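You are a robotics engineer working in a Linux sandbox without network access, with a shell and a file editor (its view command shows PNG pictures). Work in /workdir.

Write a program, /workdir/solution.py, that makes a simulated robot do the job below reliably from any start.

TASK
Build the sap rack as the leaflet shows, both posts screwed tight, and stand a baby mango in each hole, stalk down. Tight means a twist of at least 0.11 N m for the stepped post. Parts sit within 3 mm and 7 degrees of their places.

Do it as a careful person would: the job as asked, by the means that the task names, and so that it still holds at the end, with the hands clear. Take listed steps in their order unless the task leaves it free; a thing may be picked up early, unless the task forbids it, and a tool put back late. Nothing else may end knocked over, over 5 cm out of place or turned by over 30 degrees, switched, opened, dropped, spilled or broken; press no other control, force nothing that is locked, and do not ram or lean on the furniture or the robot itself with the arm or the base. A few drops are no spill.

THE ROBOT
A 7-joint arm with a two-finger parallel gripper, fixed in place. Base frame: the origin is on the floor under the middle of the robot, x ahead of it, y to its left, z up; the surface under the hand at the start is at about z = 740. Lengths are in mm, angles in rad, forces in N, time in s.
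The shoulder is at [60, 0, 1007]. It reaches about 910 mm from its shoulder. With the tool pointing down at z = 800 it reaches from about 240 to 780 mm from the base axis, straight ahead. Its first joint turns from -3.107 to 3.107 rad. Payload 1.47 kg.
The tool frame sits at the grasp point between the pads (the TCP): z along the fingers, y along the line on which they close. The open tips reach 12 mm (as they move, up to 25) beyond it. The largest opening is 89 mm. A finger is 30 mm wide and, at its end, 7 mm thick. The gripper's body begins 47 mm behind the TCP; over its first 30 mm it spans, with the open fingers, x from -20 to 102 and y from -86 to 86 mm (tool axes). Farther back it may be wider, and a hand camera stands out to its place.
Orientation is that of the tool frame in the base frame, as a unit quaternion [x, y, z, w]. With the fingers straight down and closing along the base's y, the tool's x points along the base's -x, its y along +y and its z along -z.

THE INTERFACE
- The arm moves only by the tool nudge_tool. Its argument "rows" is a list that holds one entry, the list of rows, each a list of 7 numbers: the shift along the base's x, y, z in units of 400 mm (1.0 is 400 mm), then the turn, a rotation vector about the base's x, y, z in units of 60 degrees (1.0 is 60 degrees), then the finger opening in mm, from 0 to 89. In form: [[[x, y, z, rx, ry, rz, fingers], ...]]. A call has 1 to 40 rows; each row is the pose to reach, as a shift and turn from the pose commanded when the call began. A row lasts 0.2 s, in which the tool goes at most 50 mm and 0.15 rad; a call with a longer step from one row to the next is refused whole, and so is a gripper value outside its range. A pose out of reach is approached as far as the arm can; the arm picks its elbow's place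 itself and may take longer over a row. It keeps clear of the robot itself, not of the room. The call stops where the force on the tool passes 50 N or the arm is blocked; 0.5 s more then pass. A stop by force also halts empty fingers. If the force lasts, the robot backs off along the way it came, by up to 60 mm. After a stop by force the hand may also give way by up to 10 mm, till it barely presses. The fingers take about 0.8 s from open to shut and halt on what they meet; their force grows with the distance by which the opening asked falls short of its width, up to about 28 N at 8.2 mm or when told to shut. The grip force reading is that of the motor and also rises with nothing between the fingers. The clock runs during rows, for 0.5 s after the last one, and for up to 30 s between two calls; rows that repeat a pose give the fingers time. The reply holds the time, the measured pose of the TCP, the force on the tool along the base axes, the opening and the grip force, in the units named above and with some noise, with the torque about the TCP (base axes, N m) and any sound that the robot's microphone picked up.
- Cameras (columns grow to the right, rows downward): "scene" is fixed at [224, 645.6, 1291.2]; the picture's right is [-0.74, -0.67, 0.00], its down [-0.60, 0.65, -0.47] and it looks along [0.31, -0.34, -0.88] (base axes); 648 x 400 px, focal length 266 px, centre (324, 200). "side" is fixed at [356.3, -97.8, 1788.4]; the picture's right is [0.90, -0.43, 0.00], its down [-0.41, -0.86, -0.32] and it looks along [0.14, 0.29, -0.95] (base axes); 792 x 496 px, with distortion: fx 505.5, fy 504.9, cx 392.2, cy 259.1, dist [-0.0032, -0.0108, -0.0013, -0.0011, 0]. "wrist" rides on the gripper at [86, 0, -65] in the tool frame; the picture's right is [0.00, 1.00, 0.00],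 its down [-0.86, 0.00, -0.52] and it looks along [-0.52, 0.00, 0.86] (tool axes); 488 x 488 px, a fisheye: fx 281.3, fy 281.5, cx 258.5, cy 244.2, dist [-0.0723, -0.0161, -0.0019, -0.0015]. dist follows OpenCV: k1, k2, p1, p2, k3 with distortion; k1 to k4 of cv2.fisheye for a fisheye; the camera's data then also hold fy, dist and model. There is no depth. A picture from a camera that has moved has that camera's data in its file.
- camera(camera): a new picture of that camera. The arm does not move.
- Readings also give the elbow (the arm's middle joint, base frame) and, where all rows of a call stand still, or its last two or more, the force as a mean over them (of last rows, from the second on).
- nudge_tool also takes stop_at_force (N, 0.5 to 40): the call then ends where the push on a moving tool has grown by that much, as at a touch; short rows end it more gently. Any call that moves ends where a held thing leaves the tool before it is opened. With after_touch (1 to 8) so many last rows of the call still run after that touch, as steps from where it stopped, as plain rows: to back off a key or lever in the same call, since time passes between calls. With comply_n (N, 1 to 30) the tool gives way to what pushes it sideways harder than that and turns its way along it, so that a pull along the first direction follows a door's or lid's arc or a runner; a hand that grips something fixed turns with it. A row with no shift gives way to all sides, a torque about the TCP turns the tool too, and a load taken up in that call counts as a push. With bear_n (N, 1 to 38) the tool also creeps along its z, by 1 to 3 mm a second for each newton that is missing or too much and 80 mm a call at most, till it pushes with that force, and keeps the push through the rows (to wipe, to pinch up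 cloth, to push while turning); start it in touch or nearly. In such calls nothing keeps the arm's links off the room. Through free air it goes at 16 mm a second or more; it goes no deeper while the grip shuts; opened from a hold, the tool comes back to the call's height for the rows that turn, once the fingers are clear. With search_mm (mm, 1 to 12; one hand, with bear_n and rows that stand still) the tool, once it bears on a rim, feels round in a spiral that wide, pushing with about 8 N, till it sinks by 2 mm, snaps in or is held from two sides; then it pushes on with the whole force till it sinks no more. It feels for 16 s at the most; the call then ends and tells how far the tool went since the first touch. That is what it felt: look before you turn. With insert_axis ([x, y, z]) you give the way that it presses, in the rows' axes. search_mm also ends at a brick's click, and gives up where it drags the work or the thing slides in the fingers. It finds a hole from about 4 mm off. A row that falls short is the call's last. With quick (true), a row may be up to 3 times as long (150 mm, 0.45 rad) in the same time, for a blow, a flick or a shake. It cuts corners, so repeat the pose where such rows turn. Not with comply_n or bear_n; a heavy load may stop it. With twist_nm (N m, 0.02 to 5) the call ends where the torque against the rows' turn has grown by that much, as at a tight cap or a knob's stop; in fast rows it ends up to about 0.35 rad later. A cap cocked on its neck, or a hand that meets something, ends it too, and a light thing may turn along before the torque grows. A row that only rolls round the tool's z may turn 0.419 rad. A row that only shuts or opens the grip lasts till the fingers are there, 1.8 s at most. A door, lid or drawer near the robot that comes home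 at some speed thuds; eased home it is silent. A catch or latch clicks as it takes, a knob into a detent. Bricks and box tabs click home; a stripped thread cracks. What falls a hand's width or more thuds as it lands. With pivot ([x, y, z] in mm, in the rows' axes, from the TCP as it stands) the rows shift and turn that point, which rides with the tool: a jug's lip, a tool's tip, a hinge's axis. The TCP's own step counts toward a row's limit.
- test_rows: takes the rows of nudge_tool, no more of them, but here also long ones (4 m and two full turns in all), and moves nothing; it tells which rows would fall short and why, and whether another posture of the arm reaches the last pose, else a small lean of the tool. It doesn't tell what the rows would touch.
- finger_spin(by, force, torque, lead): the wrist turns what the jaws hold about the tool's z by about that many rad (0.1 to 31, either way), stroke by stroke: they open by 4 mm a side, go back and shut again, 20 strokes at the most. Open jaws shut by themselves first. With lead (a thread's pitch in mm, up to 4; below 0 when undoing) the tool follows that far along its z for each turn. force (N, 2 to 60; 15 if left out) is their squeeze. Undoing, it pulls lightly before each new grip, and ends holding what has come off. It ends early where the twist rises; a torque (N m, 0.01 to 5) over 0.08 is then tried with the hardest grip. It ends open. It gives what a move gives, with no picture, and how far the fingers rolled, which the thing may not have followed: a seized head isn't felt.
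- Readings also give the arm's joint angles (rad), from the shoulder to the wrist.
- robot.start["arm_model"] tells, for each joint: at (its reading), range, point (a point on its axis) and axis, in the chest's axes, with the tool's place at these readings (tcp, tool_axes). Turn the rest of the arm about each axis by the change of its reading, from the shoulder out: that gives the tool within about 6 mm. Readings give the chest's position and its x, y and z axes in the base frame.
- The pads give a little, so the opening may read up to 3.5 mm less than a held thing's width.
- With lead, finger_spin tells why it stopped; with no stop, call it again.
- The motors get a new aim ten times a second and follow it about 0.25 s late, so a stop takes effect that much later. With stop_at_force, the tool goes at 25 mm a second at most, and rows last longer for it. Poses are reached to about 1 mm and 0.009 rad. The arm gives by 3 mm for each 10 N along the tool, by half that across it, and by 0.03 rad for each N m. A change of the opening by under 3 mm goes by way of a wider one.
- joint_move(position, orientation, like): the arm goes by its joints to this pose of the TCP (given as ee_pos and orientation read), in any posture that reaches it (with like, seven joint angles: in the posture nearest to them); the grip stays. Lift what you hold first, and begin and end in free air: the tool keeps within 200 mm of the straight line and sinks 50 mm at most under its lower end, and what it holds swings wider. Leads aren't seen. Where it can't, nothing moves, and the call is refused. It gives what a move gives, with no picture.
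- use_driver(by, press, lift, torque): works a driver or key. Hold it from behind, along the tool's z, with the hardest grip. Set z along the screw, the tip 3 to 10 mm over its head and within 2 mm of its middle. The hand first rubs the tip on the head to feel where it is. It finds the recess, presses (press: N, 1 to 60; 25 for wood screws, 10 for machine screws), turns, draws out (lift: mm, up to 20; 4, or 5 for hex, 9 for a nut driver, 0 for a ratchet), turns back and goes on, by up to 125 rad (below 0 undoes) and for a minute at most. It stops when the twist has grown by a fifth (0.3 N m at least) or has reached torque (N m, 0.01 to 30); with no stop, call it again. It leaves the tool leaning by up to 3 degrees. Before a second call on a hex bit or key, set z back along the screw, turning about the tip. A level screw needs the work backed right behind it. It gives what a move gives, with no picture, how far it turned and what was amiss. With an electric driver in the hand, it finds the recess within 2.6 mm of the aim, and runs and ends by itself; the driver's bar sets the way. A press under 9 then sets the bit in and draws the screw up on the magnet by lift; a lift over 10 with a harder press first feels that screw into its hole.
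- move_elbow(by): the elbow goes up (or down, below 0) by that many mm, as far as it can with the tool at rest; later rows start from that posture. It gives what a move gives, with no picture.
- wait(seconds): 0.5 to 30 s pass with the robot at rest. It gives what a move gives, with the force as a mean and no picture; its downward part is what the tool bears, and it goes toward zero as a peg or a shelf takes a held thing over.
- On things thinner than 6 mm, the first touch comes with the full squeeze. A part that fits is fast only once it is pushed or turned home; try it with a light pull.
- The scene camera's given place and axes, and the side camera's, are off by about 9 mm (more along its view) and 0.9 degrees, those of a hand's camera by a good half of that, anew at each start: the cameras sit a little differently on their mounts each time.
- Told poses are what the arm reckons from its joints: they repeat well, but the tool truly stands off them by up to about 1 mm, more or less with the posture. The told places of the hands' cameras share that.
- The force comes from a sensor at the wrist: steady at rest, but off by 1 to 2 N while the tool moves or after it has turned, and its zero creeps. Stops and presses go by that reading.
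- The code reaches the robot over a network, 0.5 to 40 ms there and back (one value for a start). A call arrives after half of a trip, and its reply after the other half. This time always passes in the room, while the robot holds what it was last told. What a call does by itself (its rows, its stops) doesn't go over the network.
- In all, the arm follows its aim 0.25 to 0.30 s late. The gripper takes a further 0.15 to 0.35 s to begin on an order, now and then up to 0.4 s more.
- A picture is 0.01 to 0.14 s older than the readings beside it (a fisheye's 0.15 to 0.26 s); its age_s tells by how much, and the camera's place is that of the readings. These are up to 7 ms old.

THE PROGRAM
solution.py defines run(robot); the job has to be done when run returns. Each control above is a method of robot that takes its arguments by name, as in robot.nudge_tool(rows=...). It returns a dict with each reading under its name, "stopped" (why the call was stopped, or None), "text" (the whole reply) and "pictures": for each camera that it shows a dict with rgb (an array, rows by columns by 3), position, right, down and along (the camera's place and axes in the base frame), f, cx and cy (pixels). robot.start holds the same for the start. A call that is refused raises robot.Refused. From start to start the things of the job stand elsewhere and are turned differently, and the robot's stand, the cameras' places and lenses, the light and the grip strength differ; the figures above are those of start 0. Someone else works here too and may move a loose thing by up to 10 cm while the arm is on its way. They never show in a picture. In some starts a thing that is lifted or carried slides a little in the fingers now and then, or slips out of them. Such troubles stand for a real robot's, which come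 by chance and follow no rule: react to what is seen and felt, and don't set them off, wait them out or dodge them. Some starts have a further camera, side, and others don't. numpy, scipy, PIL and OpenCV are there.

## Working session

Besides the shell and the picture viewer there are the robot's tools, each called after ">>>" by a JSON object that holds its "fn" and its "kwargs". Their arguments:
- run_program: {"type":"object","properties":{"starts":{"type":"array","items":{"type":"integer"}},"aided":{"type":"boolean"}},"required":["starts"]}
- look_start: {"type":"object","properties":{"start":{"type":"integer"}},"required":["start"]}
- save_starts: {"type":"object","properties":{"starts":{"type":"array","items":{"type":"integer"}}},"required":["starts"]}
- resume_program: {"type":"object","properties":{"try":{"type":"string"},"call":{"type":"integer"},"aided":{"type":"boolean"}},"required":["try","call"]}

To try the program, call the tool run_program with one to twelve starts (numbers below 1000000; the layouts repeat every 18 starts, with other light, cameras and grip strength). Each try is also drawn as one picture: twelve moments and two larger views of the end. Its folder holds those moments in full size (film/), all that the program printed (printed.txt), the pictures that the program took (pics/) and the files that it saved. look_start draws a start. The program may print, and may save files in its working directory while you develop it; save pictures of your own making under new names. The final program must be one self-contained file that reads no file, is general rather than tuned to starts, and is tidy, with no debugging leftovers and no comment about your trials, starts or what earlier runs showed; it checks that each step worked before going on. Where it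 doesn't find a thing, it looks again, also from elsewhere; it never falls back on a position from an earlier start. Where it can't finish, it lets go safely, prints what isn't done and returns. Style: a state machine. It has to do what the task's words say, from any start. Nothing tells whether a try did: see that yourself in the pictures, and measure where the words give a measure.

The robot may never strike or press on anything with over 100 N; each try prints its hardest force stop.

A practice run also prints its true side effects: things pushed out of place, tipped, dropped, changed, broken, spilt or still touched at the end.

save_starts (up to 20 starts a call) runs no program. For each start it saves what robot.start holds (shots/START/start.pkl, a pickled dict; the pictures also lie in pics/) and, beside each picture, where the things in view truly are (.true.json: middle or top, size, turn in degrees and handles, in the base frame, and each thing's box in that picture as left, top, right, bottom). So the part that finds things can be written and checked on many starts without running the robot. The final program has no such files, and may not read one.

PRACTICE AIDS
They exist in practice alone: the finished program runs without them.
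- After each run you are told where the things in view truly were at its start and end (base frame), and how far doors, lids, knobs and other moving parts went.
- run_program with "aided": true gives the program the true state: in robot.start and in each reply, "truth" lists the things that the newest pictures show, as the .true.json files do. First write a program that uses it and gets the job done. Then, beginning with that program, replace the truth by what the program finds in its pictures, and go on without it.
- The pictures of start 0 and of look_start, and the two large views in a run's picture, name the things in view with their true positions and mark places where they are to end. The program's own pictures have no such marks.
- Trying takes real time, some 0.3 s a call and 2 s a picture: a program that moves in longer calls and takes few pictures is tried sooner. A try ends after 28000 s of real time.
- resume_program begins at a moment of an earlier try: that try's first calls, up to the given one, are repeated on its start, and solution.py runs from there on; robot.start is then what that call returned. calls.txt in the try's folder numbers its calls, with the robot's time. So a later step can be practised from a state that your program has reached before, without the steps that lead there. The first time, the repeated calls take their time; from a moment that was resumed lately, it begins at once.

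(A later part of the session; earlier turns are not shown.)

```bash
cd /workdir && cat src/c_vision.py src/d_find.py
```

```text
# ---------------------------------------------------------------- pictures

CUES = {'light': (0.33, 0.33, 0.33), 'dark': (-0.1, -0.9, 0.1), 'blue': (-1, 0, 1), 'green': (-1.7, 2.4, -0.7),
        'not blue': (-0.5, 2, -1.5), 'paper': (2, -1.3, 0), 'orange': (1, -0.5, -0.5),
        'colour': ((0.27, 0.27, 0.27), (-1.6, 1.6, 0), (0, 1, -1))}


def finger_reach(gap):
    """How far the fingertips stand beyond the TCP at this opening."""
    return 25 - 13 * (max(gap - 5, 0) / 84) ** 2.2


def hand_boxes(gap):
    """The fingers, their links and the palm as (low corner, high corner) in the tool frame."""
    y, tip = gap / 2, finger_reach(gap)
    side = [((-15, y, tip - 12), (15, y + 7, tip)), ((-15, y, tip - 38), (15, y + 12, tip - 12)),
            ((-15, y - 3, tip - 52), (15, y + 21, tip - 36)), ((-9, y, tip - 90), (9, y + 43, tip - 48))]
    mirrored = [((a[0], -b[1], a[2]), (b[0], -a[1], b[2])) for a, b in side]
    return side + mirrored + [((-24, y, -100), (24, y + 26, -47)) for y in (-52, -26, 0, 26)]


def sample(image, uv):
    uv = np.asarray(uv, np.float32)
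    grid = uv.reshape(-1, uv.shape[-2], 2) if uv.ndim > 2 else uv[:, None]
    values = cv2.remap(image, grid, None, cv2.INTER_LINEAR, borderMode=cv2.BORDER_CONSTANT)
    return values.reshape(uv.shape[:-1] + image.shape[2:])


def camera_pose(picture):
    return axes_pose(picture['right'], picture['along'], picture['position'])


class View:
    """A picture by the hand's fisheye. `mount` corrects its told pose, alike for all pictures."""

    def __init__(self, picture, mount, tool, gap):
        self.told = camera_pose(picture)
        self.mount, self.tool = mount, tool
        self.focal = np.array([picture['f'], picture.get('fy', picture['f'])])
        self.centre = np.array([picture['cx'], picture['cy']])
        self.bend = picture['dist'][:4]
        self.rgb = cv2.GaussianBlur(picture['rgb'].astype(np.float32) / 255, (0, 0), 0.6)
        self.cues = {}
        self.open = np.zeros(self.rgb.shape[:2], np.float32)
        self.open[4:-4, 4:-4] = 1
        self.mask_hand(gap)

    @property
    def pose(self):
        return self.told @ self.mount.correction

    def project(self, points):
        p = local(self.pose, points)
        radius = length(p[..., :2]) + 1e-9
        angle = np.arctan2(radius, p[..., 2])
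        bent = np.where(angle < 1.3, angle * np.polyval([*self.bend[::-1], 1], angle ** 2), 3 * angle)
        return self.centre + self.focal * p[..., :2] * (bent / radius)[..., None]

    def mask_hand(self, gap):
        rows, columns = np.indices(self.open.shape)
        self.open[np.hypot(columns - self.centre[0], rows - self.centre[1]) > 0.92 * self.focal[0]] = 0
        slack = 1.5 if self.mount.known else 6.0
        for low, high in hand_boxes(gap):
            ticks = [np.linspace(a - slack, b + slack, 4) for a, b in zip(low, high)]
            uv = self.project(place(self.tool, np.array(list(itertools.product(*ticks)))))
            cv2.fillConvexPoly(self.open, cv2.convexHull(np.round(uv).astype(np.int32)), 0)

    def cue(self, name):
        """A picture in which the named quality of a thing is high."""
        if name not in self.cues:
            self.cues[name] = np.log(self.rgb + 0.035) @ np.array(CUES[name], np.float32).T
            if name == 'green':
                self.cues[name] = np.minimum(self.cues[name], self.cue('not blue') + 0.45)
        return self.cues[name]

    def plan(self, image, points):
        """The image at these points in space, and whether each of them is in sight."""
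        uv = self.project(points)
        return sample(image, uv), sample(self.open, uv) > 0.99


@dataclass
class Mount:
    correction: np.ndarray
    known: bool = False


# ---------------------------------------------------------------- fitting shapes to pictures

@dataclass
class Match:
    """Outline points, the pixels that each moves per mm, and how far off its edge was found."""
    points: np.ndarray
    slope: np.ndarray
    offset: np.ndarray
    strength: np.ndarray


def visible_outline(thing, view, others):
    eye = view.pose[:3, 3]
    points, normals = thing.shape.outline(local(thing.pose, eye))
    world = place(thing.pose, points)
    keep = sample(view.open, view.project(world)) > 0.99 if len(world) else np.zeros(0, bool)
    for other in others:
        sight = thing.middle - eye
        nearest = eye + sight * np.clip((other.middle - eye) @ sight / (sight @ sight), 0, 1)
        if other is not thing and keep.any() and length(other.middle - nearest) < other.shape.size + thing.shape.size:
            ray = unit(eye - world[keep])
            first = np.maximum(np.sum((other.middle - world[keep]) * ray, 1) - other.shape.size, 3)
            along = np.minimum(first[:, None] + np.arange(0, 137, 3.0), length(eye - world[keep])[:, None])
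            keep[keep] = other.distance(world[keep, None] + ray[:, None] * along[..., None]).min(1) > 1.0
    return points[keep], normals[keep]


def match_edges(thing, view, outline, reach):
    """Looks across the outline, `reach` pixels to each side, for the picture's edges."""
    points, normals = place(thing.pose, outline[0]), outline[1] @ thing.pose[:3, :3].T
    uv = view.project(points)
    jacobian = np.stack([view.project(points + step) - uv for step in 0.1 * np.eye(3)], -1) * 10
    tangent = np.einsum('nij,nj->ni', jacobian, unit(np.cross(normals, points - view.pose[:3, 3])))
    across = unit(np.column_stack([tangent[:, 1], -tangent[:, 0]]))
    across *= np.sign(np.einsum('ni,nij,nj->n', across, jacobian, normals))[:, None]
    ticks = np.arange(-reach - 2.5, reach + 2.6, 0.5)
    lines = uv[:, None] + ticks[:, None] * across[:, None]

    def profile(image):
        return sum(sample(image, lines + k * unit(tangent)[:, None]) for k in (-1, 0, 1)) / 3

    cue = profile(view.cue(thing.shape.cue))
    rise = cue[:, :-4] - cue[:, 4:]
    rise = length(rise) if rise.ndim == 3 else rise
    rise = (rise * (sample(view.open, lines)[:, 2:-2] > 0.99))[:, 3:-3]
    middle = ticks[5:-5]
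    appeal = np.sqrt(np.maximum(rise, 0)) * np.exp(-0.5 * (middle / (reach + 1)) ** 2)
    if thing.shape is TRAY:                     # the outermost of the rim's several edges
        appeal = (rise > 0.1) * (rise >= cv2.dilate(rise, np.ones((1, 3)))) * (middle + reach + 1)
    best = np.argmax(appeal, 1)
    rows = np.arange(len(points))[:, None]
    strength = rise[rows[:, 0], best] * (best > 0) * (best < len(middle) - 1)
    colours = profile(view.rgb)[rows, best[:, None] + np.arange(1, 10)]
    steps = np.maximum(np.einsum('nkc,nc->nk', np.diff(colours, axis=1), colours[:, -1] - colours[:, 0]), 0) ** 2
    offset = middle[best] + steps @ np.arange(-1.75, 2, 0.5) / (steps.sum(1) + 1e-12)
    return Match(points, np.einsum('ni,nij->nj', across, jacobian), offset, strength)


def held_near(start, shift, tilt, spin=None, height=None, pivot=(0, 0, 0)):
    """A prior that keeps a thing near a pose: its point `pivot` in place, and its tilt and spin about its own z axis."""
    weights = np.zeros((6, 6))
    weights[:3] = np.hstack([np.eye(3), np.cross(np.eye(3), start[:3, :3] @ pivot).T]) / np.array([[shift], [shift], [height or shift]])
    weights[3:, 3:] = np.diag(1 / np.array([tilt, tilt, spin or tilt])) @ start[:3, :3].T
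    return start, weights


def fit(things, views, priors, reaches=(8, 4, 2), others=(), mount=None):
    """Moves the things (and the camera's mount, if given) till their outlines meet the pictures' edges."""
    size = 6 * len(things) + 6
    for reach in reaches:
        pairs = [(k, piece, view, visible_outline(piece, view, others))
                 for k, thing in enumerate(things) for piece in thing.pieces for view in views]
        for _ in range(3):
            rows, offsets, weights = [np.zeros((0, size))], [[]], [[]]
            for k, piece, view, outline in pairs:
                if len(outline[0]) < 4:
                    continue
                m = match_edges(piece, view, outline, reach)
                row = np.zeros((len(m.points), size))
                row[:, 6 * k:6 * k + 6] = np.hstack([m.slope, np.cross(m.points - things[k].at, m.slope)])
                if view.mount is mount:
                    R, eye = view.pose[:3, :3], view.pose[:3, 3]
                    row[:, -6:] = -np.hstack([m.slope @ R, np.cross(m.points - eye, m.slope) @ R])
                rows.append(row)
                offsets.append(m.offset)
                weights.append(np.clip(m.strength / 0.25, 0, 1))
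            A, b, w = np.vstack(rows), np.concatenate(offsets), np.concatenate(weights)
            pulls = [(k, weight, np.r_[start[:3, 3] - things[k].at, turn_between(things[k].pose, start)])
                     for k, (start, weight) in enumerate(priors)]
            drift = np.zeros(6) if mount is None else -np.r_[mount.correction[:3, 3], turn_between(pose(), mount.correction)]
            pulls.append((len(things), np.diag([1 / 6] * 3 + [1 / 0.015] * 3), drift))
            H, g = np.zeros((size, size)), np.zeros(size)
            for k, weight, error in pulls:
                H[6 * k:6 * k + 6, 6 * k:6 * k + 6] = weight.T @ weight
                g[6 * k:6 * k + 6] = weight.T @ weight @ error
            step = np.zeros(size)
            for scale in (0.6, 0.3, 0.2, 0.2):
                robust = w / (1 + ((b - A @ step) / (0.2 + scale * reach)) ** 2) ** 2
                step = np.linalg.solve(H + A.T @ (A * robust[:, None]), g + A.T @ (robust * b))
            for k, thing in enumerate(things):
                thing.move_to(stepped(thing.pose, step[6 * k:6 * k + 6]))
            if mount is not None:
                mount.correction = mount.correction @ stepped(pose(), step[-6:])


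def matches_of(thing, views, others):
    outlines = [(piece, view, visible_outline(piece, view, others)) for piece in thing.pieces for view in views]
    return [match_edges(piece, view, outline, 4) for piece, view, outline in outlines if len(outline[0]) > 3]


def edge_support(thing, views, others):
    """How many points of a thing's outline lie on the pictures' edges, and how many are in sight."""
    shares = [np.clip(m.strength / 0.2, 0, 1) * (np.abs(m.offset) < np.maximum(1.2, 0.9 * length(m.slope)))
              for m in matches_of(thing, views, others)]
    return sum(share.sum() for share in shares), sum(map(len, shares))


# ---------------------------------------------------------------- finding things

class Chart:
    """A square patch seen from above at any height, merged from several pictures."""

    def __init__(self, views, centre, half, step):
        ticks = np.arange(-half, half + 1, step)
        self.views, self.step, self.levels = views, step, {}
        self.xy = np.stack(np.meshgrid(ticks + centre[0], ticks + centre[1]), -1)

    def blur(self, image, mm):
        return cv2.GaussianBlur(image, (0, 0), mm / self.step)

    def under(self, things):
        """The part of the chart that these things cover."""
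        covered = np.zeros(self.xy.shape[:2], np.uint8)
        for thing in things:
            cells = (place(thing.pose, thing.shape.skin)[:, :2] - self.xy[0, 0]) / self.step
            cv2.fillConvexPoly(covered, cv2.convexHull(cells.astype(np.int32)), 1)
        return covered > 0

    def on(self, thing):
        """The chart's x and y in a thing's frame."""
        return np.moveaxis((self.xy - thing.at[:2]) @ thing.pose[:2, :2], -1, 0)

    def level(self, z, cue):
        """Three layers: the edges' doubled direction (two of them), and where the cue stands out."""
        if (z, cue) not in self.levels:
            points = np.dstack([self.xy, np.full(self.xy.shape[:2], z)])
            total, weights = 0, 1e-3
            for view in self.views:
                uv = view.project(points)
                seen = cv2.erode((sample(view.open, uv) > 0.99).astype(np.float32), np.ones((5, 5)))
                colours = self.blur(sample(view.cue('colour'), uv), 2)
                dx, dy = (cv2.Sobel(colours, -1, *d) / (8 * self.step) for d in ((1, 0), (0, 1)))
                xx, yy, xy = ((a * b).sum(-1) for a, b in ((dx, dx), (dy, dy), (dx, dy)))
                edges = np.dstack([xx - yy, 2 * xy]) / (xx + yy + 0.012 ** 2)[..., None]
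                value = sample(view.cue(cue), uv)
                sight = view.pose[:3, 3] - points
                weight = seen * np.maximum(sight[..., 2], 0) ** 2 * 300 ** 2 / length(sight) ** 4
                usual = np.median(value[weight >= 0.1 * weight.max()])
                around = np.maximum(self.blur(value * seen, 35) / (self.blur(seen, 35) + 1e-6), usual)
                contrast = np.tanh(np.maximum(value - around, 0) / 0.4)
                total, weights = total + np.dstack([edges, contrast]) * weight[..., None], weights + weight
            self.levels[z, cue] = (total / weights[..., None]).astype(np.float32)
        return self.levels[z, cue]


@dataclass
class Stance:
    """A way in which a shape rests on a level surface, and how to spot it there."""
    shape: Shape
    rest: np.ndarray
    levels: tuple
    turns: np.ndarray
    size: float
    cue: str
    cue_share: float

    def templates(self, step):
        """For each level, a picture of the shape's edge directions and of its inside less its surround."""
        count = int((self.size + 25) / step)
        ticks = np.arange(-count, count + 1) * step
        xy = np.stack(np.meshgrid(ticks, ticks), -1)
        points, normals = self.shape.outline(local(self.rest, [1, 1, 1500]))
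        points, normals = place(self.rest, points), unit((normals @ self.rest[:3, :3].T)[:, :2])
        for z in self.levels:
            near = np.abs(points[:, 2] - z) < 16
            edges = np.zeros(xy.shape, np.float32)
            for p, n in zip(np.round(points[near, :2] / step).astype(int) + count, normals[near]):
                edges[p[1], p[0]] += np.array([n[0] ** 2 - n[1] ** 2, 2 * n[0] * n[1]]) / near.sum()
            depth = self.shape.distance(local(self.rest, np.dstack([xy, np.full(xy.shape[:2], z)])))
            inside, around = depth < 0, (depth > 3) & (depth < 18)
            region = inside / max(inside.sum(), 1) - around / max(around.sum(), 1)
            yield z, np.dstack([cv2.GaussianBlur(edges, (0, 0), 0.8) * (1 - self.cue_share), region * self.cue_share]).astype(np.float32)

    def candidates(self, chart, floor, allowed, count):
        """The poses on the chart that suit this stance best."""
        best, best_yaw = np.full(chart.xy.shape[:2], -9.0), np.zeros(chart.xy.shape[:2])
        layers = [(cv2.split(chart.level(floor + z, self.cue)), template) for z, template in self.templates(chart.step)]
        for yaw in self.turns:
            score = 0
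            for maps, template in layers:
                middle = (len(template) - 1) / 2
                a, b, region = cv2.split(cv2.warpAffine(template, cv2.getRotationMatrix2D((middle, middle), -np.degrees(yaw), 1), template.shape[:2]))
                c, s = np.cos(2 * yaw), np.sin(2 * yaw)
                for image, kernel in zip(maps, (c * a - s * b, s * a + c * b, region)):
                    score = score + cv2.filter2D(image, -1, kernel, borderType=cv2.BORDER_CONSTANT) / len(layers)
            for side in (-1, 1):        # what goes on beyond its ends is a long edge, and not the thing
                onward = np.array([[1, 0, np.cos(yaw)], [0, 1, np.sin(yaw)]]) * [1, 1, side * 1.6 * self.size / chart.step]
                score = score - 0.5 * cv2.warpAffine(np.maximum(score, 0), onward, score.shape[::-1])
            best_yaw[score > best] = yaw
            best = np.maximum(best, score)
        best[~allowed] = -9
        found = []
        while len(found) < count and best.max() > 0.08:
            peak = np.unravel_index(np.argmax(best), best.shape)
            found.append((best[peak], Thing(self.shape, flat_pose([*chart.xy[peak], floor], best_yaw[peak]) @ self.rest)))
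            best[length(chart.xy - chart.xy[peak]) < 35] = -9
        return found


def lying(slope, height):
    """The pose of a long thing on its side, z along x and sloping down by `slope`, y up."""
    return axes_pose([0, 1, 0], [np.cos(slope), 0, -np.sin(slope)], (0, 0, height))


STANCES = {
    REST: [Stance(REST, pose(position=z * UP), (z + 2,), full_turn(2, 180), 228, 'blue', 0.7) for z in (6, 40, 75)],
    GUIDE: [Stance(GUIDE, pose(position=z * UP), (z + 2,), full_turn(2, 180), 228, 'light', 0.6) for z in (6, 45, 88)],
    TRAY: [Stance(TRAY, pose(), (3,), full_turn(2, 180), 242, 'light', 0.4)],
    LEAFLET: [Stance(LEAFLET, pose(), (2,), full_turn(3), 285, 'paper', 0.6)],
    SHIRTS: [Stance(SHIRTS, pose(), (10, 30), full_turn(3, 180), 236, 'orange', 0.7)],
    MANGO: [Stance(MANGO, lying(0.105, z), (z,), full_turn(12), 56, 'green', 0.5) for z in (23.5, 110)],
    POST: [Stance(POST, lying(0.103, 14.1) @ pose(position=(0, 0, -40)), (13,), full_turn(12), 64, 'dark', 0.7),
           Stance(POST, pose(), (12, 45, 70), full_turn(1, 1), 16, 'dark', 1.0)],
}


def likeness(thing, views, others):
    """How well the pictures bear out a thing at its pose, from 0 to 1. Too little outline in sight counts against it."""
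    on_edges, in_sight = edge_support(thing, views, others)
    return on_edges / max(in_sight, 25)


def belied(thing, view, others):
    """Whether a picture shows that a thing is not at its pose. Too little outline in sight counts for it."""
    on_edges, in_sight = edge_support(thing, [view], others)
    return in_sight - on_edges > 0.6 * max(in_sight, 55)


def is_green(thing, view):
    colours, seen = view.plan(view.rgb, place(thing.pose, 0.6 * thing.shape.skin))
    red, green, blue = np.log(np.median(colours[seen], 0) + 0.035) if seen.any() else np.zeros(3)
    return green > red + 0.08 and green > blue - 0.15


def best_views(thing, views, others, count):
    """The pictures that show most of a thing, largest."""
    def worth(view):
        points = place(thing.pose, visible_outline(thing, view, others)[0])
        return np.sum(1 / length(points - view.pose[:3, 3]))
    ranked = sorted(((worth(view), k) for k, view in enumerate(views)), reverse=True)
    return [views[k] for value, k in ranked[:count] if value > 0.2 * ranked[0][0]]


def resting_prior(thing):
    """Leaves a thing free to slide and turn on its surface, and a little to rock."""
    if thing.shape is MANGO and thing.stands:
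        return held_near(thing.pose, 1.5, 0.15, 0.4, 2, Mango.SEAT_POINT)
    if thing.shape is POST and thing.stands:
        return held_near(thing.pose, 25, 0.01, 0.001, 2)
    rock = {MANGO: 0.15, POST: 0.02, REST: 0.15, GUIDE: 0.05}.get(thing.shape, 0.002)
    return thing.pose, np.diag(1 / np.array([25, 25, {TRAY: 1, SHIRTS: 0.1}.get(thing.shape, 5), rock, rock, 0.4]))


def misfit(thing, views, others):
    """The outline's mean distance from the pictures' edges in mm, with missing edges counted as far."""
    errors = [np.where(m.strength > 0.06, np.minimum(np.abs(m.offset) / length(m.slope), 2), 2) for m in matches_of(thing, views, others)]
    return np.concatenate(errors).mean() if errors else 2.0


def lookalikes(thing):
    """A thing's pose, and the others in which it looks much the same from afar."""
    ways = [thing.pose]
    if thing.shape in RAILS:
        ways = [thing.pose @ pose(turn([roll, 0, 0]), (holes * Rail.PITCH, 0, 2)) @ pose(position=-2 * UP)
                for holes in (0, -1, 1) for roll in full_turn(45)]
    if thing.shape is MANGO:
        ways += [thing.pose @ HALF_TURN]
    if thing.shape in (MANGO, POST) and abs(thing.axis[2]) < 0.5:
        across = turn(np.pi * unit(UP - thing.axis * thing.axis[2]))
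        ways += [pose(across @ T[:3, :3], thing.middle - across @ T[:3, :3] @ thing.shape.middle) for T in ways]
    if thing.shape is POST and not thing.stands:        # its shadow is as dark as it is
        ways = [shifted(T, aside * np.cross(UP, thing.axis)) for T in ways for aside in (-8, 0, 8)]
    return ways


def settle(thing, views, others, reaches=(10, 5, 3, 2)):
    """Fits a resting thing, trying each of its lookalike poses. Gives its likeness."""
    views, axis, fitted = best_views(thing, views, others, 3), thing.axis, []
    reaches = reaches[1:] if thing.shape is POST and not thing.stands else reaches
    for way in lookalikes(thing):
        thing.pose = way
        fit([thing], views, [resting_prior(thing)], reaches, others)
        doubt = 0.2 * (thing.shape in RAILS and thing.axis @ axis < 0)      # from some sides a rail looks alike either way up
        fitted.append((misfit(thing, views, others) + doubt, thing.pose))
        if thing.shape in RAILS and fitted[-1][0] < 0.5:
            break
    thing.pose = min(fitted, key=lambda pair: pair[0])[1]
    resting = -7 < place(thing.pose, thing.shape.skin)[:, 2].min() - TABLE < 125
    coloured = thing.shape is not MANGO or bool(views) and is_green(thing, views[0])
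    thing.likeness = likeness(thing, views, others) * resting * coloured
    return thing.likeness


def seated_mango(seat, spin, lean=(0, 0, 0)):
    """The pose of a mango in a seat, turned by `spin` and leaning by a rotation vector."""
    return seat @ pose(turn(lean) @ turn(spin * UP) @ turn([0, 0.04, 0]), Mango.SEAT_POINT[2] * UP) @ pose(position=-Mango.SEAT_POINT)


def spin_in(seat, thing):
    return heading(thing.pose[:3, 0] @ seat[:3, :3])


def settle_in_seat(mango, seat, views, others):
    """Fits a mango that stands in a hole, trying the ways it may lean. Gives its likeness."""
    spin, fitted = spin_in(seat, mango), []
    leans = [(0, 0, 0), (0.16, 0, 0), (-0.16, 0, 0), (0, 0.16, 0), (0, -0.16, 0)]
    for turned, lean in itertools.product((0, np.pi / 2, -np.pi / 2, np.pi), leans):
        mango.pose = seated_mango(seat, spin + turned, lean)
        fit([mango], views, [resting_prior(mango)], (8, 4, 2), others)
        fitted.append((misfit(mango, views, others), mango.pose))
        if lean == leans[-1] and min(error for error, _ in fitted) < 0.6:
            break
    mango.pose = min(fitted, key=lambda pair: pair[0])[1]
    mango.likeness = likeness(mango, views, others)
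    return mango.likeness


def fit_in_hand(shape, hold, view, gap, others):
    """The part between the pads as the picture shows it, or None if the fingers hide it. It may have slid or swung."""
    shape, fitted = shape.gripped(hold[:3, 1], gap), []
    if len(visible_outline(Thing(shape, view.tool @ inverse(hold)), view, others)[0]) < 20:
        return None
    weights = np.diag(1 / np.array([1.5, 1, 1.5, 0.02, 0.04, 0.02])) @ np.kron(np.eye(2), view.tool[:3, :3].T)
    for slide, swing in [(0, 0), (0, 0.25), (0, -0.25), (12, 0), (0, 0.55), (0, -0.55)]:
        thing = Thing(shape, shifted(view.tool @ pose(turn([0, swing, 0])) @ inverse(hold), -slide * UP))
        for reaches in ((14, 7), (4, 3)):
            fit([thing], [view], [(thing.pose, weights)], reaches, others)
        thing.likeness = likeness(thing, [view], others)
        fitted.append(thing)
        if thing.likeness > 0.75:
            break
    return max(fitted, key=lambda thing: thing.likeness + 0.12 * (thing is fitted[0]))


def discover(shape, chart, allowed, others, count, least):
    """Up to `count` new things of a shape on the chart's allowed part, the likeliest first."""
    suspects, floor = [], TABLE + (0 if shape in (LEAFLET, SHIRTS) else 6)
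    for stance in STANCES[shape]:
        for score, thing in stance.candidates(chart, floor, allowed, count + (1 if shape in RAILS else 7)):
            if settle(thing, chart.views, others) > least:
                suspects.append((thing.likeness + 0.5 * score, thing))
    found = []
    for _, thing in sorted(suspects, key=lambda pair: -pair[0]):
        core = place(thing.pose, (thing.shape.skin + thing.shape.middle) / 2)
        if not any(np.mean(other.distance(core) < 0) > 0.15 for other in found + [o for o in others if o.shape is not BOARD]):
            found.append(thing)
    return found[:count]
```

```bash
cd /workdir && cat hooks.py hooks_stop.py hooks_droprail.py hooks_drop.py lg.sh sm.sh t54.py t55.py hk.py; ls runs | tail -20
```

```text
# ================================================================ development hooks
import time as _time, pickle as _pickle, builtins as _b, traceback as _tb
np.set_printoptions(precision=1, suppress=True, linewidth=200)
_f = open('log.txt', 'a'); _N = {'calls': 0, 'pics': 0, 'truth': [], 'job': None}
def note(*a): _b.print(*a, file=_f, flush=True)
def print(*a):
    note('PRINT', *a); _N['pr'] = _N.get('pr', 0) + 1
    if _N['pr'] < 7 or not str(a[0]).startswith('Setback'): _b.print(*[str(x)[:90] for x in a])
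def _tr(thing):
    c = {REST: (0, 0, 9), GUIDE: (0, 0, 9), TRAY: (0, 0, 8), POST: (0, 0, 51), LEAFLET: (0, 96.5, 132.5)}.get(thing.shape, (0, 0, 0))
    c = place(thing.pose, c); name = {LEAFLET: 'sap rack leaflet'}.get(thing.shape, thing.shape.name)
    k = 2 if thing.shape in (POST, MANGO) else 0; d = thing.pose[:3, k] * (-1 if thing.shape is MANGO else 1)
    s = f'{name[-6:]} {c} y{np.degrees(heading(d)):.1f} e{np.degrees(np.arcsin(d[2])):.1f} lk{thing.likeness:.2f}'
    T = [t for t in _N['truth'] if t['name'] == name]
    if T:
        t = min(T, key=lambda t: length(t['centre'] - c))
        s += f" | err {c - t['centre']} true y{t['yaw']:.0f} t{t['tilt']}"
    return s
class _Robot:
    def __init__(s, r): s.r, s.start, s.Refused = r, r.start, r.Refused
    def __getattr__(s, name):
        def f(**k):
            _N['calls'] += 1; o = {a: b for a, b in k.items() if a not in ('rows', 'like', 'position', 'orientation', 'camera', 'seconds')}
            try: r = getattr(s.r, name)(**k)
            except s.Refused as e: note(f'  #{_N["calls"]} {name} REFUSED', e, k if name == 'joint_move' else ''); raise
            if r.get('truth'): _N['truth'] = r['truth']
            if name == 'camera':
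                _N['pics'] += 1; j = _N['job']; c = dict(r['pictures']['wrist']); c['rgb'] = cv2.imencode('.png', c['rgb'])[1]
                _pickle.dump(dict(cam=c, tool=j.arm.pose, gap=j.arm.gap, mount=j.arm.mount.correction, truth=r.get('truth'), hold=j.hold, thing=j.thing and (j.thing.shape.name, j.thing.pose),
                    things=[(t.shape.name, t.pose) for t in j.world.things]), open(f'p{_N["pics"]:03d}.pkl', 'wb'))
                note(f'  #{_N["calls"]} pic {_N["pics"]}')
            elif name != 'wait':
                x = {a: b for a, b in r.items() if a not in _KEYS and not a.startswith('stopped')}
                like = f' dq{np.abs(np.array(k["like"]) - r["joint angles"]).max():.2f} J{np.array(r["joint angles"])}' if name == 'joint_move' else ''
                note(f'  #{_N["calls"]} {name[:6]} t{r["time"]:.0f} {np.array(r["ee_pos"])} F{np.array(r.get("mean force", r["contact_force"]))} g{r["finger_gap"]}/{r["gripper_force"]}{like}', o or '', r['stopped'] or '', x or '')
            return r
        return f
_KEYS = ['stopped', 'text', 'time', 'ee_pos', 'orientation', 'contact_force', 'wrist_torque', 'finger_gap', 'gripper_force', 'joint angles', 'elbow', 'chest position', 'chest axes', 'pictures', 'truth', 'mean force', "joints allow a turn about the tool's z of"]
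def _wrap(name):
    f = getattr(Job, name)
    def g(self, *a, **k):
        t0 = _time.process_time()
        if name not in ('see_in_hand', 'aim'): note(f'== {name} after #{_N["calls"]}')
        if name in ('choose', 'recover', 'carry', 'locate', 'check_mango') and self.site: _save(self, name)
        try: return f(self, *a, **k)
        finally:
            if name in ('calibrate', 'map_out', 'search', 'find_dropped'):
                note('   mount', self.arm.mount.correction[:3, 3], np.degrees(turn_between(pose(), self.arm.mount.correction)))
                for t in self.world.things:
                    if t.shape.name != 'slab' or t.shape is SHIRTS: note('   ', _tr(t))
            elif name in ('locate', 'see_in_hand', 'check', 'check_mango', 'grasp', 'straighten'):
                note(f'   >{name}', _tr(self.thing))
                if name == 'locate' and self.plan: note(f'   plan cost {self.plan.cost:.1f} slant {np.degrees(np.arccos(np.clip(-self.plan.hold[2, 2], -1, 1))):.0f} roll {np.degrees(np.arcsin(self.plan.pick.tool[2, 1])):.0f} cam {self.plan.hold[2, 0] < 0} pull {self.plan.pull}')
                if name == 'see_in_hand' and self.hold is not None: X = inverse(self.hold); note('   inhand', X[:3, 3], np.degrees(turn_between(inverse(self.plan.hold), X)))
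                if name[:5] == 'check': note('   >rack', _tr(self.site.rack), 'local', local(self.site.rack.pose, self.thing.at), np.degrees(self.thing.axis[:2]))
            elif name == 'aim': note('   goal', self.goal.pose[:3, 3], _tr(self.site.rack))
            if _time.process_time() - t0 > 8: note(f'   cpu {_time.process_time() - t0:.0f}s')
    setattr(Job, name, g)
for _n in 'survey calibrate map_out search choose locate grasp haul see_in_hand carry aim set_down screw tighten slip_on stand check check_mango inspect recover give_up straighten put_back find_rack find_dropped turn_over'.split():
    if hasattr(Job, _n): _wrap(_n)
_SH = {'rest': REST, 'guide': GUIDE, 'tray': TRAY, 'post': POST, 'mango': MANGO, 'leaflet': LEAFLET, 'board': BOARD, 'shirts': SHIRTS}
def _save(j, state):
    import os
    fn = f's_{_N["calls"]:04d}.pkl'
    if os.path.exists(fn): return
    things = list(j.world.things); extra = [t for t in (j.thing, j.site.board) if t is not None and t not in things]; al = things + extra
    def key(sh): return next((k for k, v in _SH.items() if v is sh), None) or (*sh.half, sh.height)
    p = j.plan
    _pickle.dump(dict(time=j.arm.reading['time'], ee=j.arm.reading['ee_pos'], state=state, calls=_N['calls'], pics=_N['pics'], mount=j.arm.mount.correction, opening=j.arm.opening, n=len(things),
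        things=[(key(t.shape), {k: v for k, v in vars(t).items() if k not in ('shape', 'riders')}) for t in al], rack=al.index(j.site.rack), board=al.index(j.site.board),
        riders=[al.index(t) for t in j.site.rack.riders], thing=al.index(j.thing) if j.thing else None, camera=j.arm.camera,
        plan=p and (vars(p.pick), p.hold, p.opening, p.cost, p.pull, p.stages), plain={k: v for k, v in vars(j).items() if v is None or isinstance(v, (int, float, np.ndarray))}), open(fn, 'wb'))
def _load(j, start):
    import glob
    for fn in sorted(glob.glob(globals().get('_SNAP', '/workdir/runs/*/s_*.pkl')))[::-1]:
        d = _pickle.load(open(fn, 'rb'))
        if '_SNAP' in globals() or abs(d['time'] - start['time']) < 0.3 and length(np.subtract(d['ee'], start['ee_pos'])) < 1: break
    else: raise RuntimeError('no snapshot')
    note('RESUMED', fn); al = []
    for k, v in d['things']:
        t = Thing(_SH[k] if isinstance(k, str) else Slab(*k[:3]), v['pose']); vars(t).update(v); al.append(t)
    vars(j).update({k: v for k, v in d['plain'].items() if k in vars(j)}); j.setbacks = 0
    j.world.things = al[:d['n']]; j.site = Site(j.planner, al[d['rack']]); j.site.board = al[d['board']]; j.site.rack.riders = [al[k] for k in d['riders']]
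    j.thing = None if d['thing'] is None else al[d['thing']]; j.handling = j.thing and handling_of(j.thing)
    if d['plan']: j.plan = Transfer(j.thing, Visit(**d['plan'][0]), *d['plan'][1:])
    j.arm.mount.correction, j.arm.mount.known, j.arm.opening, j.arm.camera = d['mount'], True, d['opening'], d['camera']
    _N['calls'], _N['pics'] = d['calls'], d['pics']
    real = j.survey
    def first(): j.survey = real; return globals().get('experiment', lambda j, s: s)(j, getattr(j, d['state']))
    j.survey = first
def run(robot):
    _N['truth'] = robot.start.get('truth') or []
    Job.MOST_SETBACKS = 8
    r = _Robot(robot)
    if robot.start['time'] > 0.5:
        import glob
        r.start = dict(robot.start); r.start['pictures'] = _pickle.load(open('/workdir/shots/0/start.pkl', 'rb'))['pictures']
    j = _N['job'] = Job(r)
    try:
        if robot.start['time'] > 0.5: _load(j, robot.start)
        j.run()
    except Exception: note(_tb.format_exc()); _b.print('CRASH', _tb.format_exc()[-400:])
    note('END', _N['calls'], 'calls', _N['pics'], 'pics', j.setbacks, 'setbacks', f'cpu {_time.process_time():.0f}')

_ch = Job.choose
def _ch2(j):
    if j.site.due(STOP_AT) and not j.rack_in_doubt: return None
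    return _ch(j)
Job.choose = _ch2


# ---- injected rail drops (development only)
_I = {'rng': None, 'kinds': {}}
_aim = Job.aim
def _a(j, view, way):
    _aim(j, view, way)
    sh = j.thing.shape
    if _I['rng'] is None: _I['rng'] = np.random.default_rng(int(view.rgb.sum() * 1000) % 2 ** 31)
    if sh in RAILS and j.goal.seat is not None and _I['kinds'].get(sh, 0) < 2:
        _I['kinds'][sh] = _I['kinds'].get(sh, 0) + 1
        side = -1 if sh is REST else 1
        off = side * _I['rng'].uniform(5, 60)
        j.arm.shift(off * j.site.rack.pose[:3, 1] + 4 * UP, step=8); j.way_out = None
        print('INJECT', sh.name, round(off))
        o = j.arm.opening
        j.arm.fingers(min(j.arm.gap + 22, 89), rows=4); j.arm.fingers(o, rows=4)
        raise Setback('dropped')
Job.aim = _a
_run = run
def run(robot):
    _r = Job.run
    def r2(j): j.MOST_SETBACKS = 11; return _r(j)
    Job.run = r2
    _run(robot)


# ---- injected drops (development only)
_I = {'rng': None, 'phase': None, 'n': 0, 'kinds': {}}
_P = {POST: 0.3, REST: 0.5, GUIDE: 0.5, MANGO: 0.25}
def _drop(j, where):
    _I['phase'] = None; _I['n'] += 1; _I['kinds'][j.thing.shape] = _I['kinds'].get(j.thing.shape, 0) + 1
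    print('INJECT', j.thing.shape.name, where, (j.arm.pose @ inverse(j.hold))[:3, 3].round())
    o = j.arm.opening
    j.arm.fingers(min(j.arm.gap + 22, 89), rows=4); j.arm.fingers(o, rows=4)
    raise Setback('dropped')
_carry, _swing, _aim = Job.carry, Job.swing, Job.aim
def _c(j):
    if _I['rng'] is None: _I['rng'] = np.random.default_rng(int(j.views[-1].rgb.sum() * 1000) % 2 ** 31)
    r, sh = _I['rng'], j.thing.shape
    _I['phase'] = r.choice(['lift', 'transit', 'transit', 'hover']) if r.random() < _P[sh] and _I['n'] < 4 and _I['kinds'].get(sh, 0) < 1 + (sh is MANGO) else None
    if _I['phase'] == 'lift': _drop(j, 'lift')
    return _carry(j)
def _s(j, joints, splits=3):
    if _I['phase'] == 'transit' and j.hold is not None and splits == 3 and _I['rng'].random() < 0.7:
        _swing(j, j.arm.joints + (joints - j.arm.joints) * _I['rng'].uniform(0.2, 1), 2); _drop(j, 'transit')
    return _swing(j, joints, splits)
def _a(j, view, way):
    _aim(j, view, way)
    if _I['phase']: _drop(j, 'hover')
Job.carry, Job.swing, Job.aim = _c, _s, _a
_run = run
def run(robot):
    _r = Job.run
    def r2(j): j.MOST_SETBACKS = 11; return _r(j)
    Job.run = r2
    _run(robot)
#!/bin/bash
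# lg.sh run from to : condensed log
f=$(ls -d /workdir/runs/$1*|head -1)/log.txt
sed -n "${2:-1},${3:-9999}p" $f | grep -v ' pic [0-9]*$x' | sed -e "s/the force on the tool changed by as much as was asked; the commanded pose now lies on the row's line, as far along as the tool got/FSTOP/; s/; the commanded pose is now the measured one//; s/{'stop_at_force': \([0-9.]*\)}/sf\1/; s/{'by': 25, 'force': 20, 'torque': 0.2, 'lead': 1.0}//; s/  */ /g" | cut -c1-${W:-200}
#!/bin/bash
# summary of runs: states sequence + checks
for d in /workdir/runs/$1*; do f=$d/log.txt; echo "--- $(basename $d): $(tail -1 $f)"
grep -n '^==\|PRINT' $f | sed 's/ after #[0-9]*//; s/== //; s/PRINT Setback//' | grep -v ':choose\|:grasp\|:carry\|:survey\|:calibrate\|:recover' | cut -c1-70| sed 's/check_mango/cm/; s/locate/L/; s/straighten/STR/' | tr '\n' ' '; echo
[ -n "$2" ] && grep -A1 '>check_mango' $f | grep -v '^--' | sed 's/.*lk\(....\) | err \(.*\) true y.* t\(.*\)/\1 \2 t\3/' | paste - - | sed 's/\t.*local/ local/; s/  */ /g'
done
from rp import *
import re
ims=[]
for r in (769662,898009,820659,253629,519895,237305):
    run=f'034_start{r}'; L=open(f'runs/{run}/log.txt').read().split('\n'); i=[k for k,l in enumerate(L) if '>locate' in l][-1]
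    ns=[int(m.group(1)) for x in L[i-8:i] for m in [re.search(r'pic (\d+)',x)] if m][-2:]
    D=[load(run,n) for n in ns]; d=D[-1]; tray=[w for w in d['world'] if w.shape is TRAY][0]; c=d['cur']; l=inverse(tray.pose)@c.pose
    print(r,c.shape.name,l[:3,3],'axis',np.round(l[:3,2],2).tolist(),'x',np.round(l[:3,0],2).tolist()); ims.append(d['rgb'])
show(ims,3)
from rp import *
import glob, hk
run=sys.argv[1]; fn=sorted(glob.glob(f'runs/{run}/s_*.pkl'))[-1] if len(sys.argv)<3 else f'runs/{run}/s_{int(sys.argv[2]):04d}.pkl'
S,thing,q=hk.site(fn); h=handling_of(thing)
picks=S.picks(thing,h.holds(thing),h.opening,q); print(len(picks),[round(p.cost,1) for p in picks[:5]])
for p in picks[:3]:
    hold=inverse(thing.pose)@p.tool
    print(S.placing(thing,h,hold,p.joints,False))
    G=h.resting_places(hold,thing,S); poses=np.array([g.pose for g in G])
    print(S.world.room(place_each(poses,thing.shape.skin),12.0,[thing,S.board],40), poses[:,:3,3])
print([(t.shape.name,local(S.board.pose,t.at).round()) for t in S.world.things])
from core import *
import pickle
_SH = {'rest': REST, 'guide': GUIDE, 'tray': TRAY, 'post': POST, 'mango': MANGO, 'leaflet': LEAFLET, 'board': BOARD, 'shirts': SHIRTS}
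def site(fn):
    d=pickle.load(open(fn,'rb')); n=int(fn.split('_start')[1].split('/')[0]); al=[]
    st=pickle.load(open(f'shots/{n%18}/start.pkl','rb'))
    for k,v in d['things']:
        t=Thing(_SH[k] if isinstance(k,str) else Slab(*k[:3]),v['pose']); vars(t).update(v); al.append(t)
    W=World(); W.things=al[:d['n']]; S=Site(Planner(Kinematics(st),W),al[d['rack']]); S.board=al[d['board']]; S.rack.riders=[al[k] for k in d['riders']]
    return S,al[d['thing']],np.array([0.3,0,0,1.9,0,1.1,0])
028_start326575
028_start398163
028_start551823
028_start584343
028_start745524
028_start852078
028_start980177
029_start551823
030_start551823
031_start551823
032_start551823
033_start551823
034_start232331
034_start237305
034_start253629
034_start519895
034_start769662
034_start820659
034_start898009
034_start982347
```

```bash
cd /workdir; cat rp.py; grep -l 'slipped out' runs/*/log.txt | head -40
```

```text
"""replay helpers for pNNN.pkl files"""
import pickle, sys
from core import *
np.set_printoptions(precision=1, suppress=True, linewidth=200)
NAMES={s.name:s for s in (REST,GUIDE,TRAY,POST,MANGO,LEAFLET)}
def load(run,n):
    d=pickle.load(open(f'runs/{run}/p{n:03d}.pkl','rb'))
    c=dict(d['cam']); c['rgb']=cv2.imdecode(c['rgb'],1)
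    d['view']=View(c,Mount(d['mount'],True),d['tool'],d['gap']); d['rgb']=c['rgb']
    d['world']=[Thing(NAMES[a],p) for a,p in d['things'] if a in NAMES]
    d['cur']=Thing(NAMES[d['thing'][0]],d['thing'][1]) if d['thing'] else None
    return d
def draw(d,things=None,z=2,others=(),crop=None,edges=False):
    im=cv2.resize(d['rgb'],None,fx=z,fy=z,interpolation=cv2.INTER_CUBIC); v=d['view']
    for t in (d['world'] if things is None else things):
        o=visible_outline(t,v,others)
        if len(o[0]):
            for u in v.project(place(t.pose,o[0])): cv2.circle(im,tuple(int(x) for x in np.round((u+.5)*z-.5)),1,(255,0,0),-1)
    if crop is not None:
        c=((v.project(crop[0])+.5)*z).astype(int); r=crop[1]
        im=cv2.copyMakeBorder(im,r,r,r,r,cv2.BORDER_CONSTANT); c=np.clip(c,0,488*z); im=im[c[1]:c[1]+2*r,c[0]:c[0]+2*r]
    return im
def show(ims,cols=2,name='a'):
    while len(ims)%cols: ims.append(np.zeros_like(ims[0]))
    cv2.imwrite(f'v/{name}.png',np.vstack([np.hstack(ims[i:i+cols]) for i in range(0,len(ims),cols)])[...,::-1])
def truth_of(d,name,near):
    T=[t for t in d['truth'] if t['name']==name]
    return min(T,key=lambda t:length(np.array(t['centre'])-near))
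def edges(d,t,z=2,reach=7,others=(),crop=None):
    im=cv2.resize(np.clip(255*(d['rgb']/255.)**0.7*(0.7+0.3*d['view'].open[...,None]),0,255).astype(np.uint8),None,fx=z,fy=z,interpolation=cv2.INTER_CUBIC); v=d['view']
    o=visible_outline(t,v,others)
    if len(o[0])>3:
        m=match_edges(t,v,o,reach); uv=v.project(m.points); n=unit(v.project(m.points+0.1*o[1]@t.pose[:3,:3].T)-uv)
        for u,k,off,s in zip(uv,n,m.offset,m.strength):
            f=lambda p:tuple(int(x) for x in np.round((p+.5)*z-.5))
            cv2.circle(im,f(u),1,(255,0,0),-1)
            if s>0.06: cv2.circle(im,f(u+k*off),1,(0,255,255),-1)
    if crop is not None:
        c=((v.project(crop[0])+.5)*z).astype(int); r=crop[1]
        im=cv2.copyMakeBorder(im,r,r,r,r,cv2.BORDER_CONSTANT); c=np.clip(c,0,488*z); im=im[c[1]:c[1]+2*r,c[0]:c[0]+2*r]
    return im
def inhand_pics(run):
    import glob
    out=[]
    for f in sorted(glob.glob(f'runs/{run}/p*.pkl')):
        d=pickle.load(open(f,'rb'))
        if d['hold'] is not None: out.append((int(f[-7:-4]),d['thing'][0]))
    return out
runs/025_start108/log.txt
runs/025_start1128/log.txt
runs/025_start1383/log.txt
runs/025_start235/log.txt
runs/025_start362/log.txt
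runs/025_start619/log.txt
runs/025_start746/log.txt
runs/026_start140898/log.txt
runs/026_start160293/log.txt
runs/026_start532042/log.txt
runs/026_start586237/log.txt
runs/026_start673258/log.txt
runs/027_start785713/log.txt
runs/027_start834437/log.txt
runs/034_start519895/log.txt
runs/034_start898009/log.txt
```

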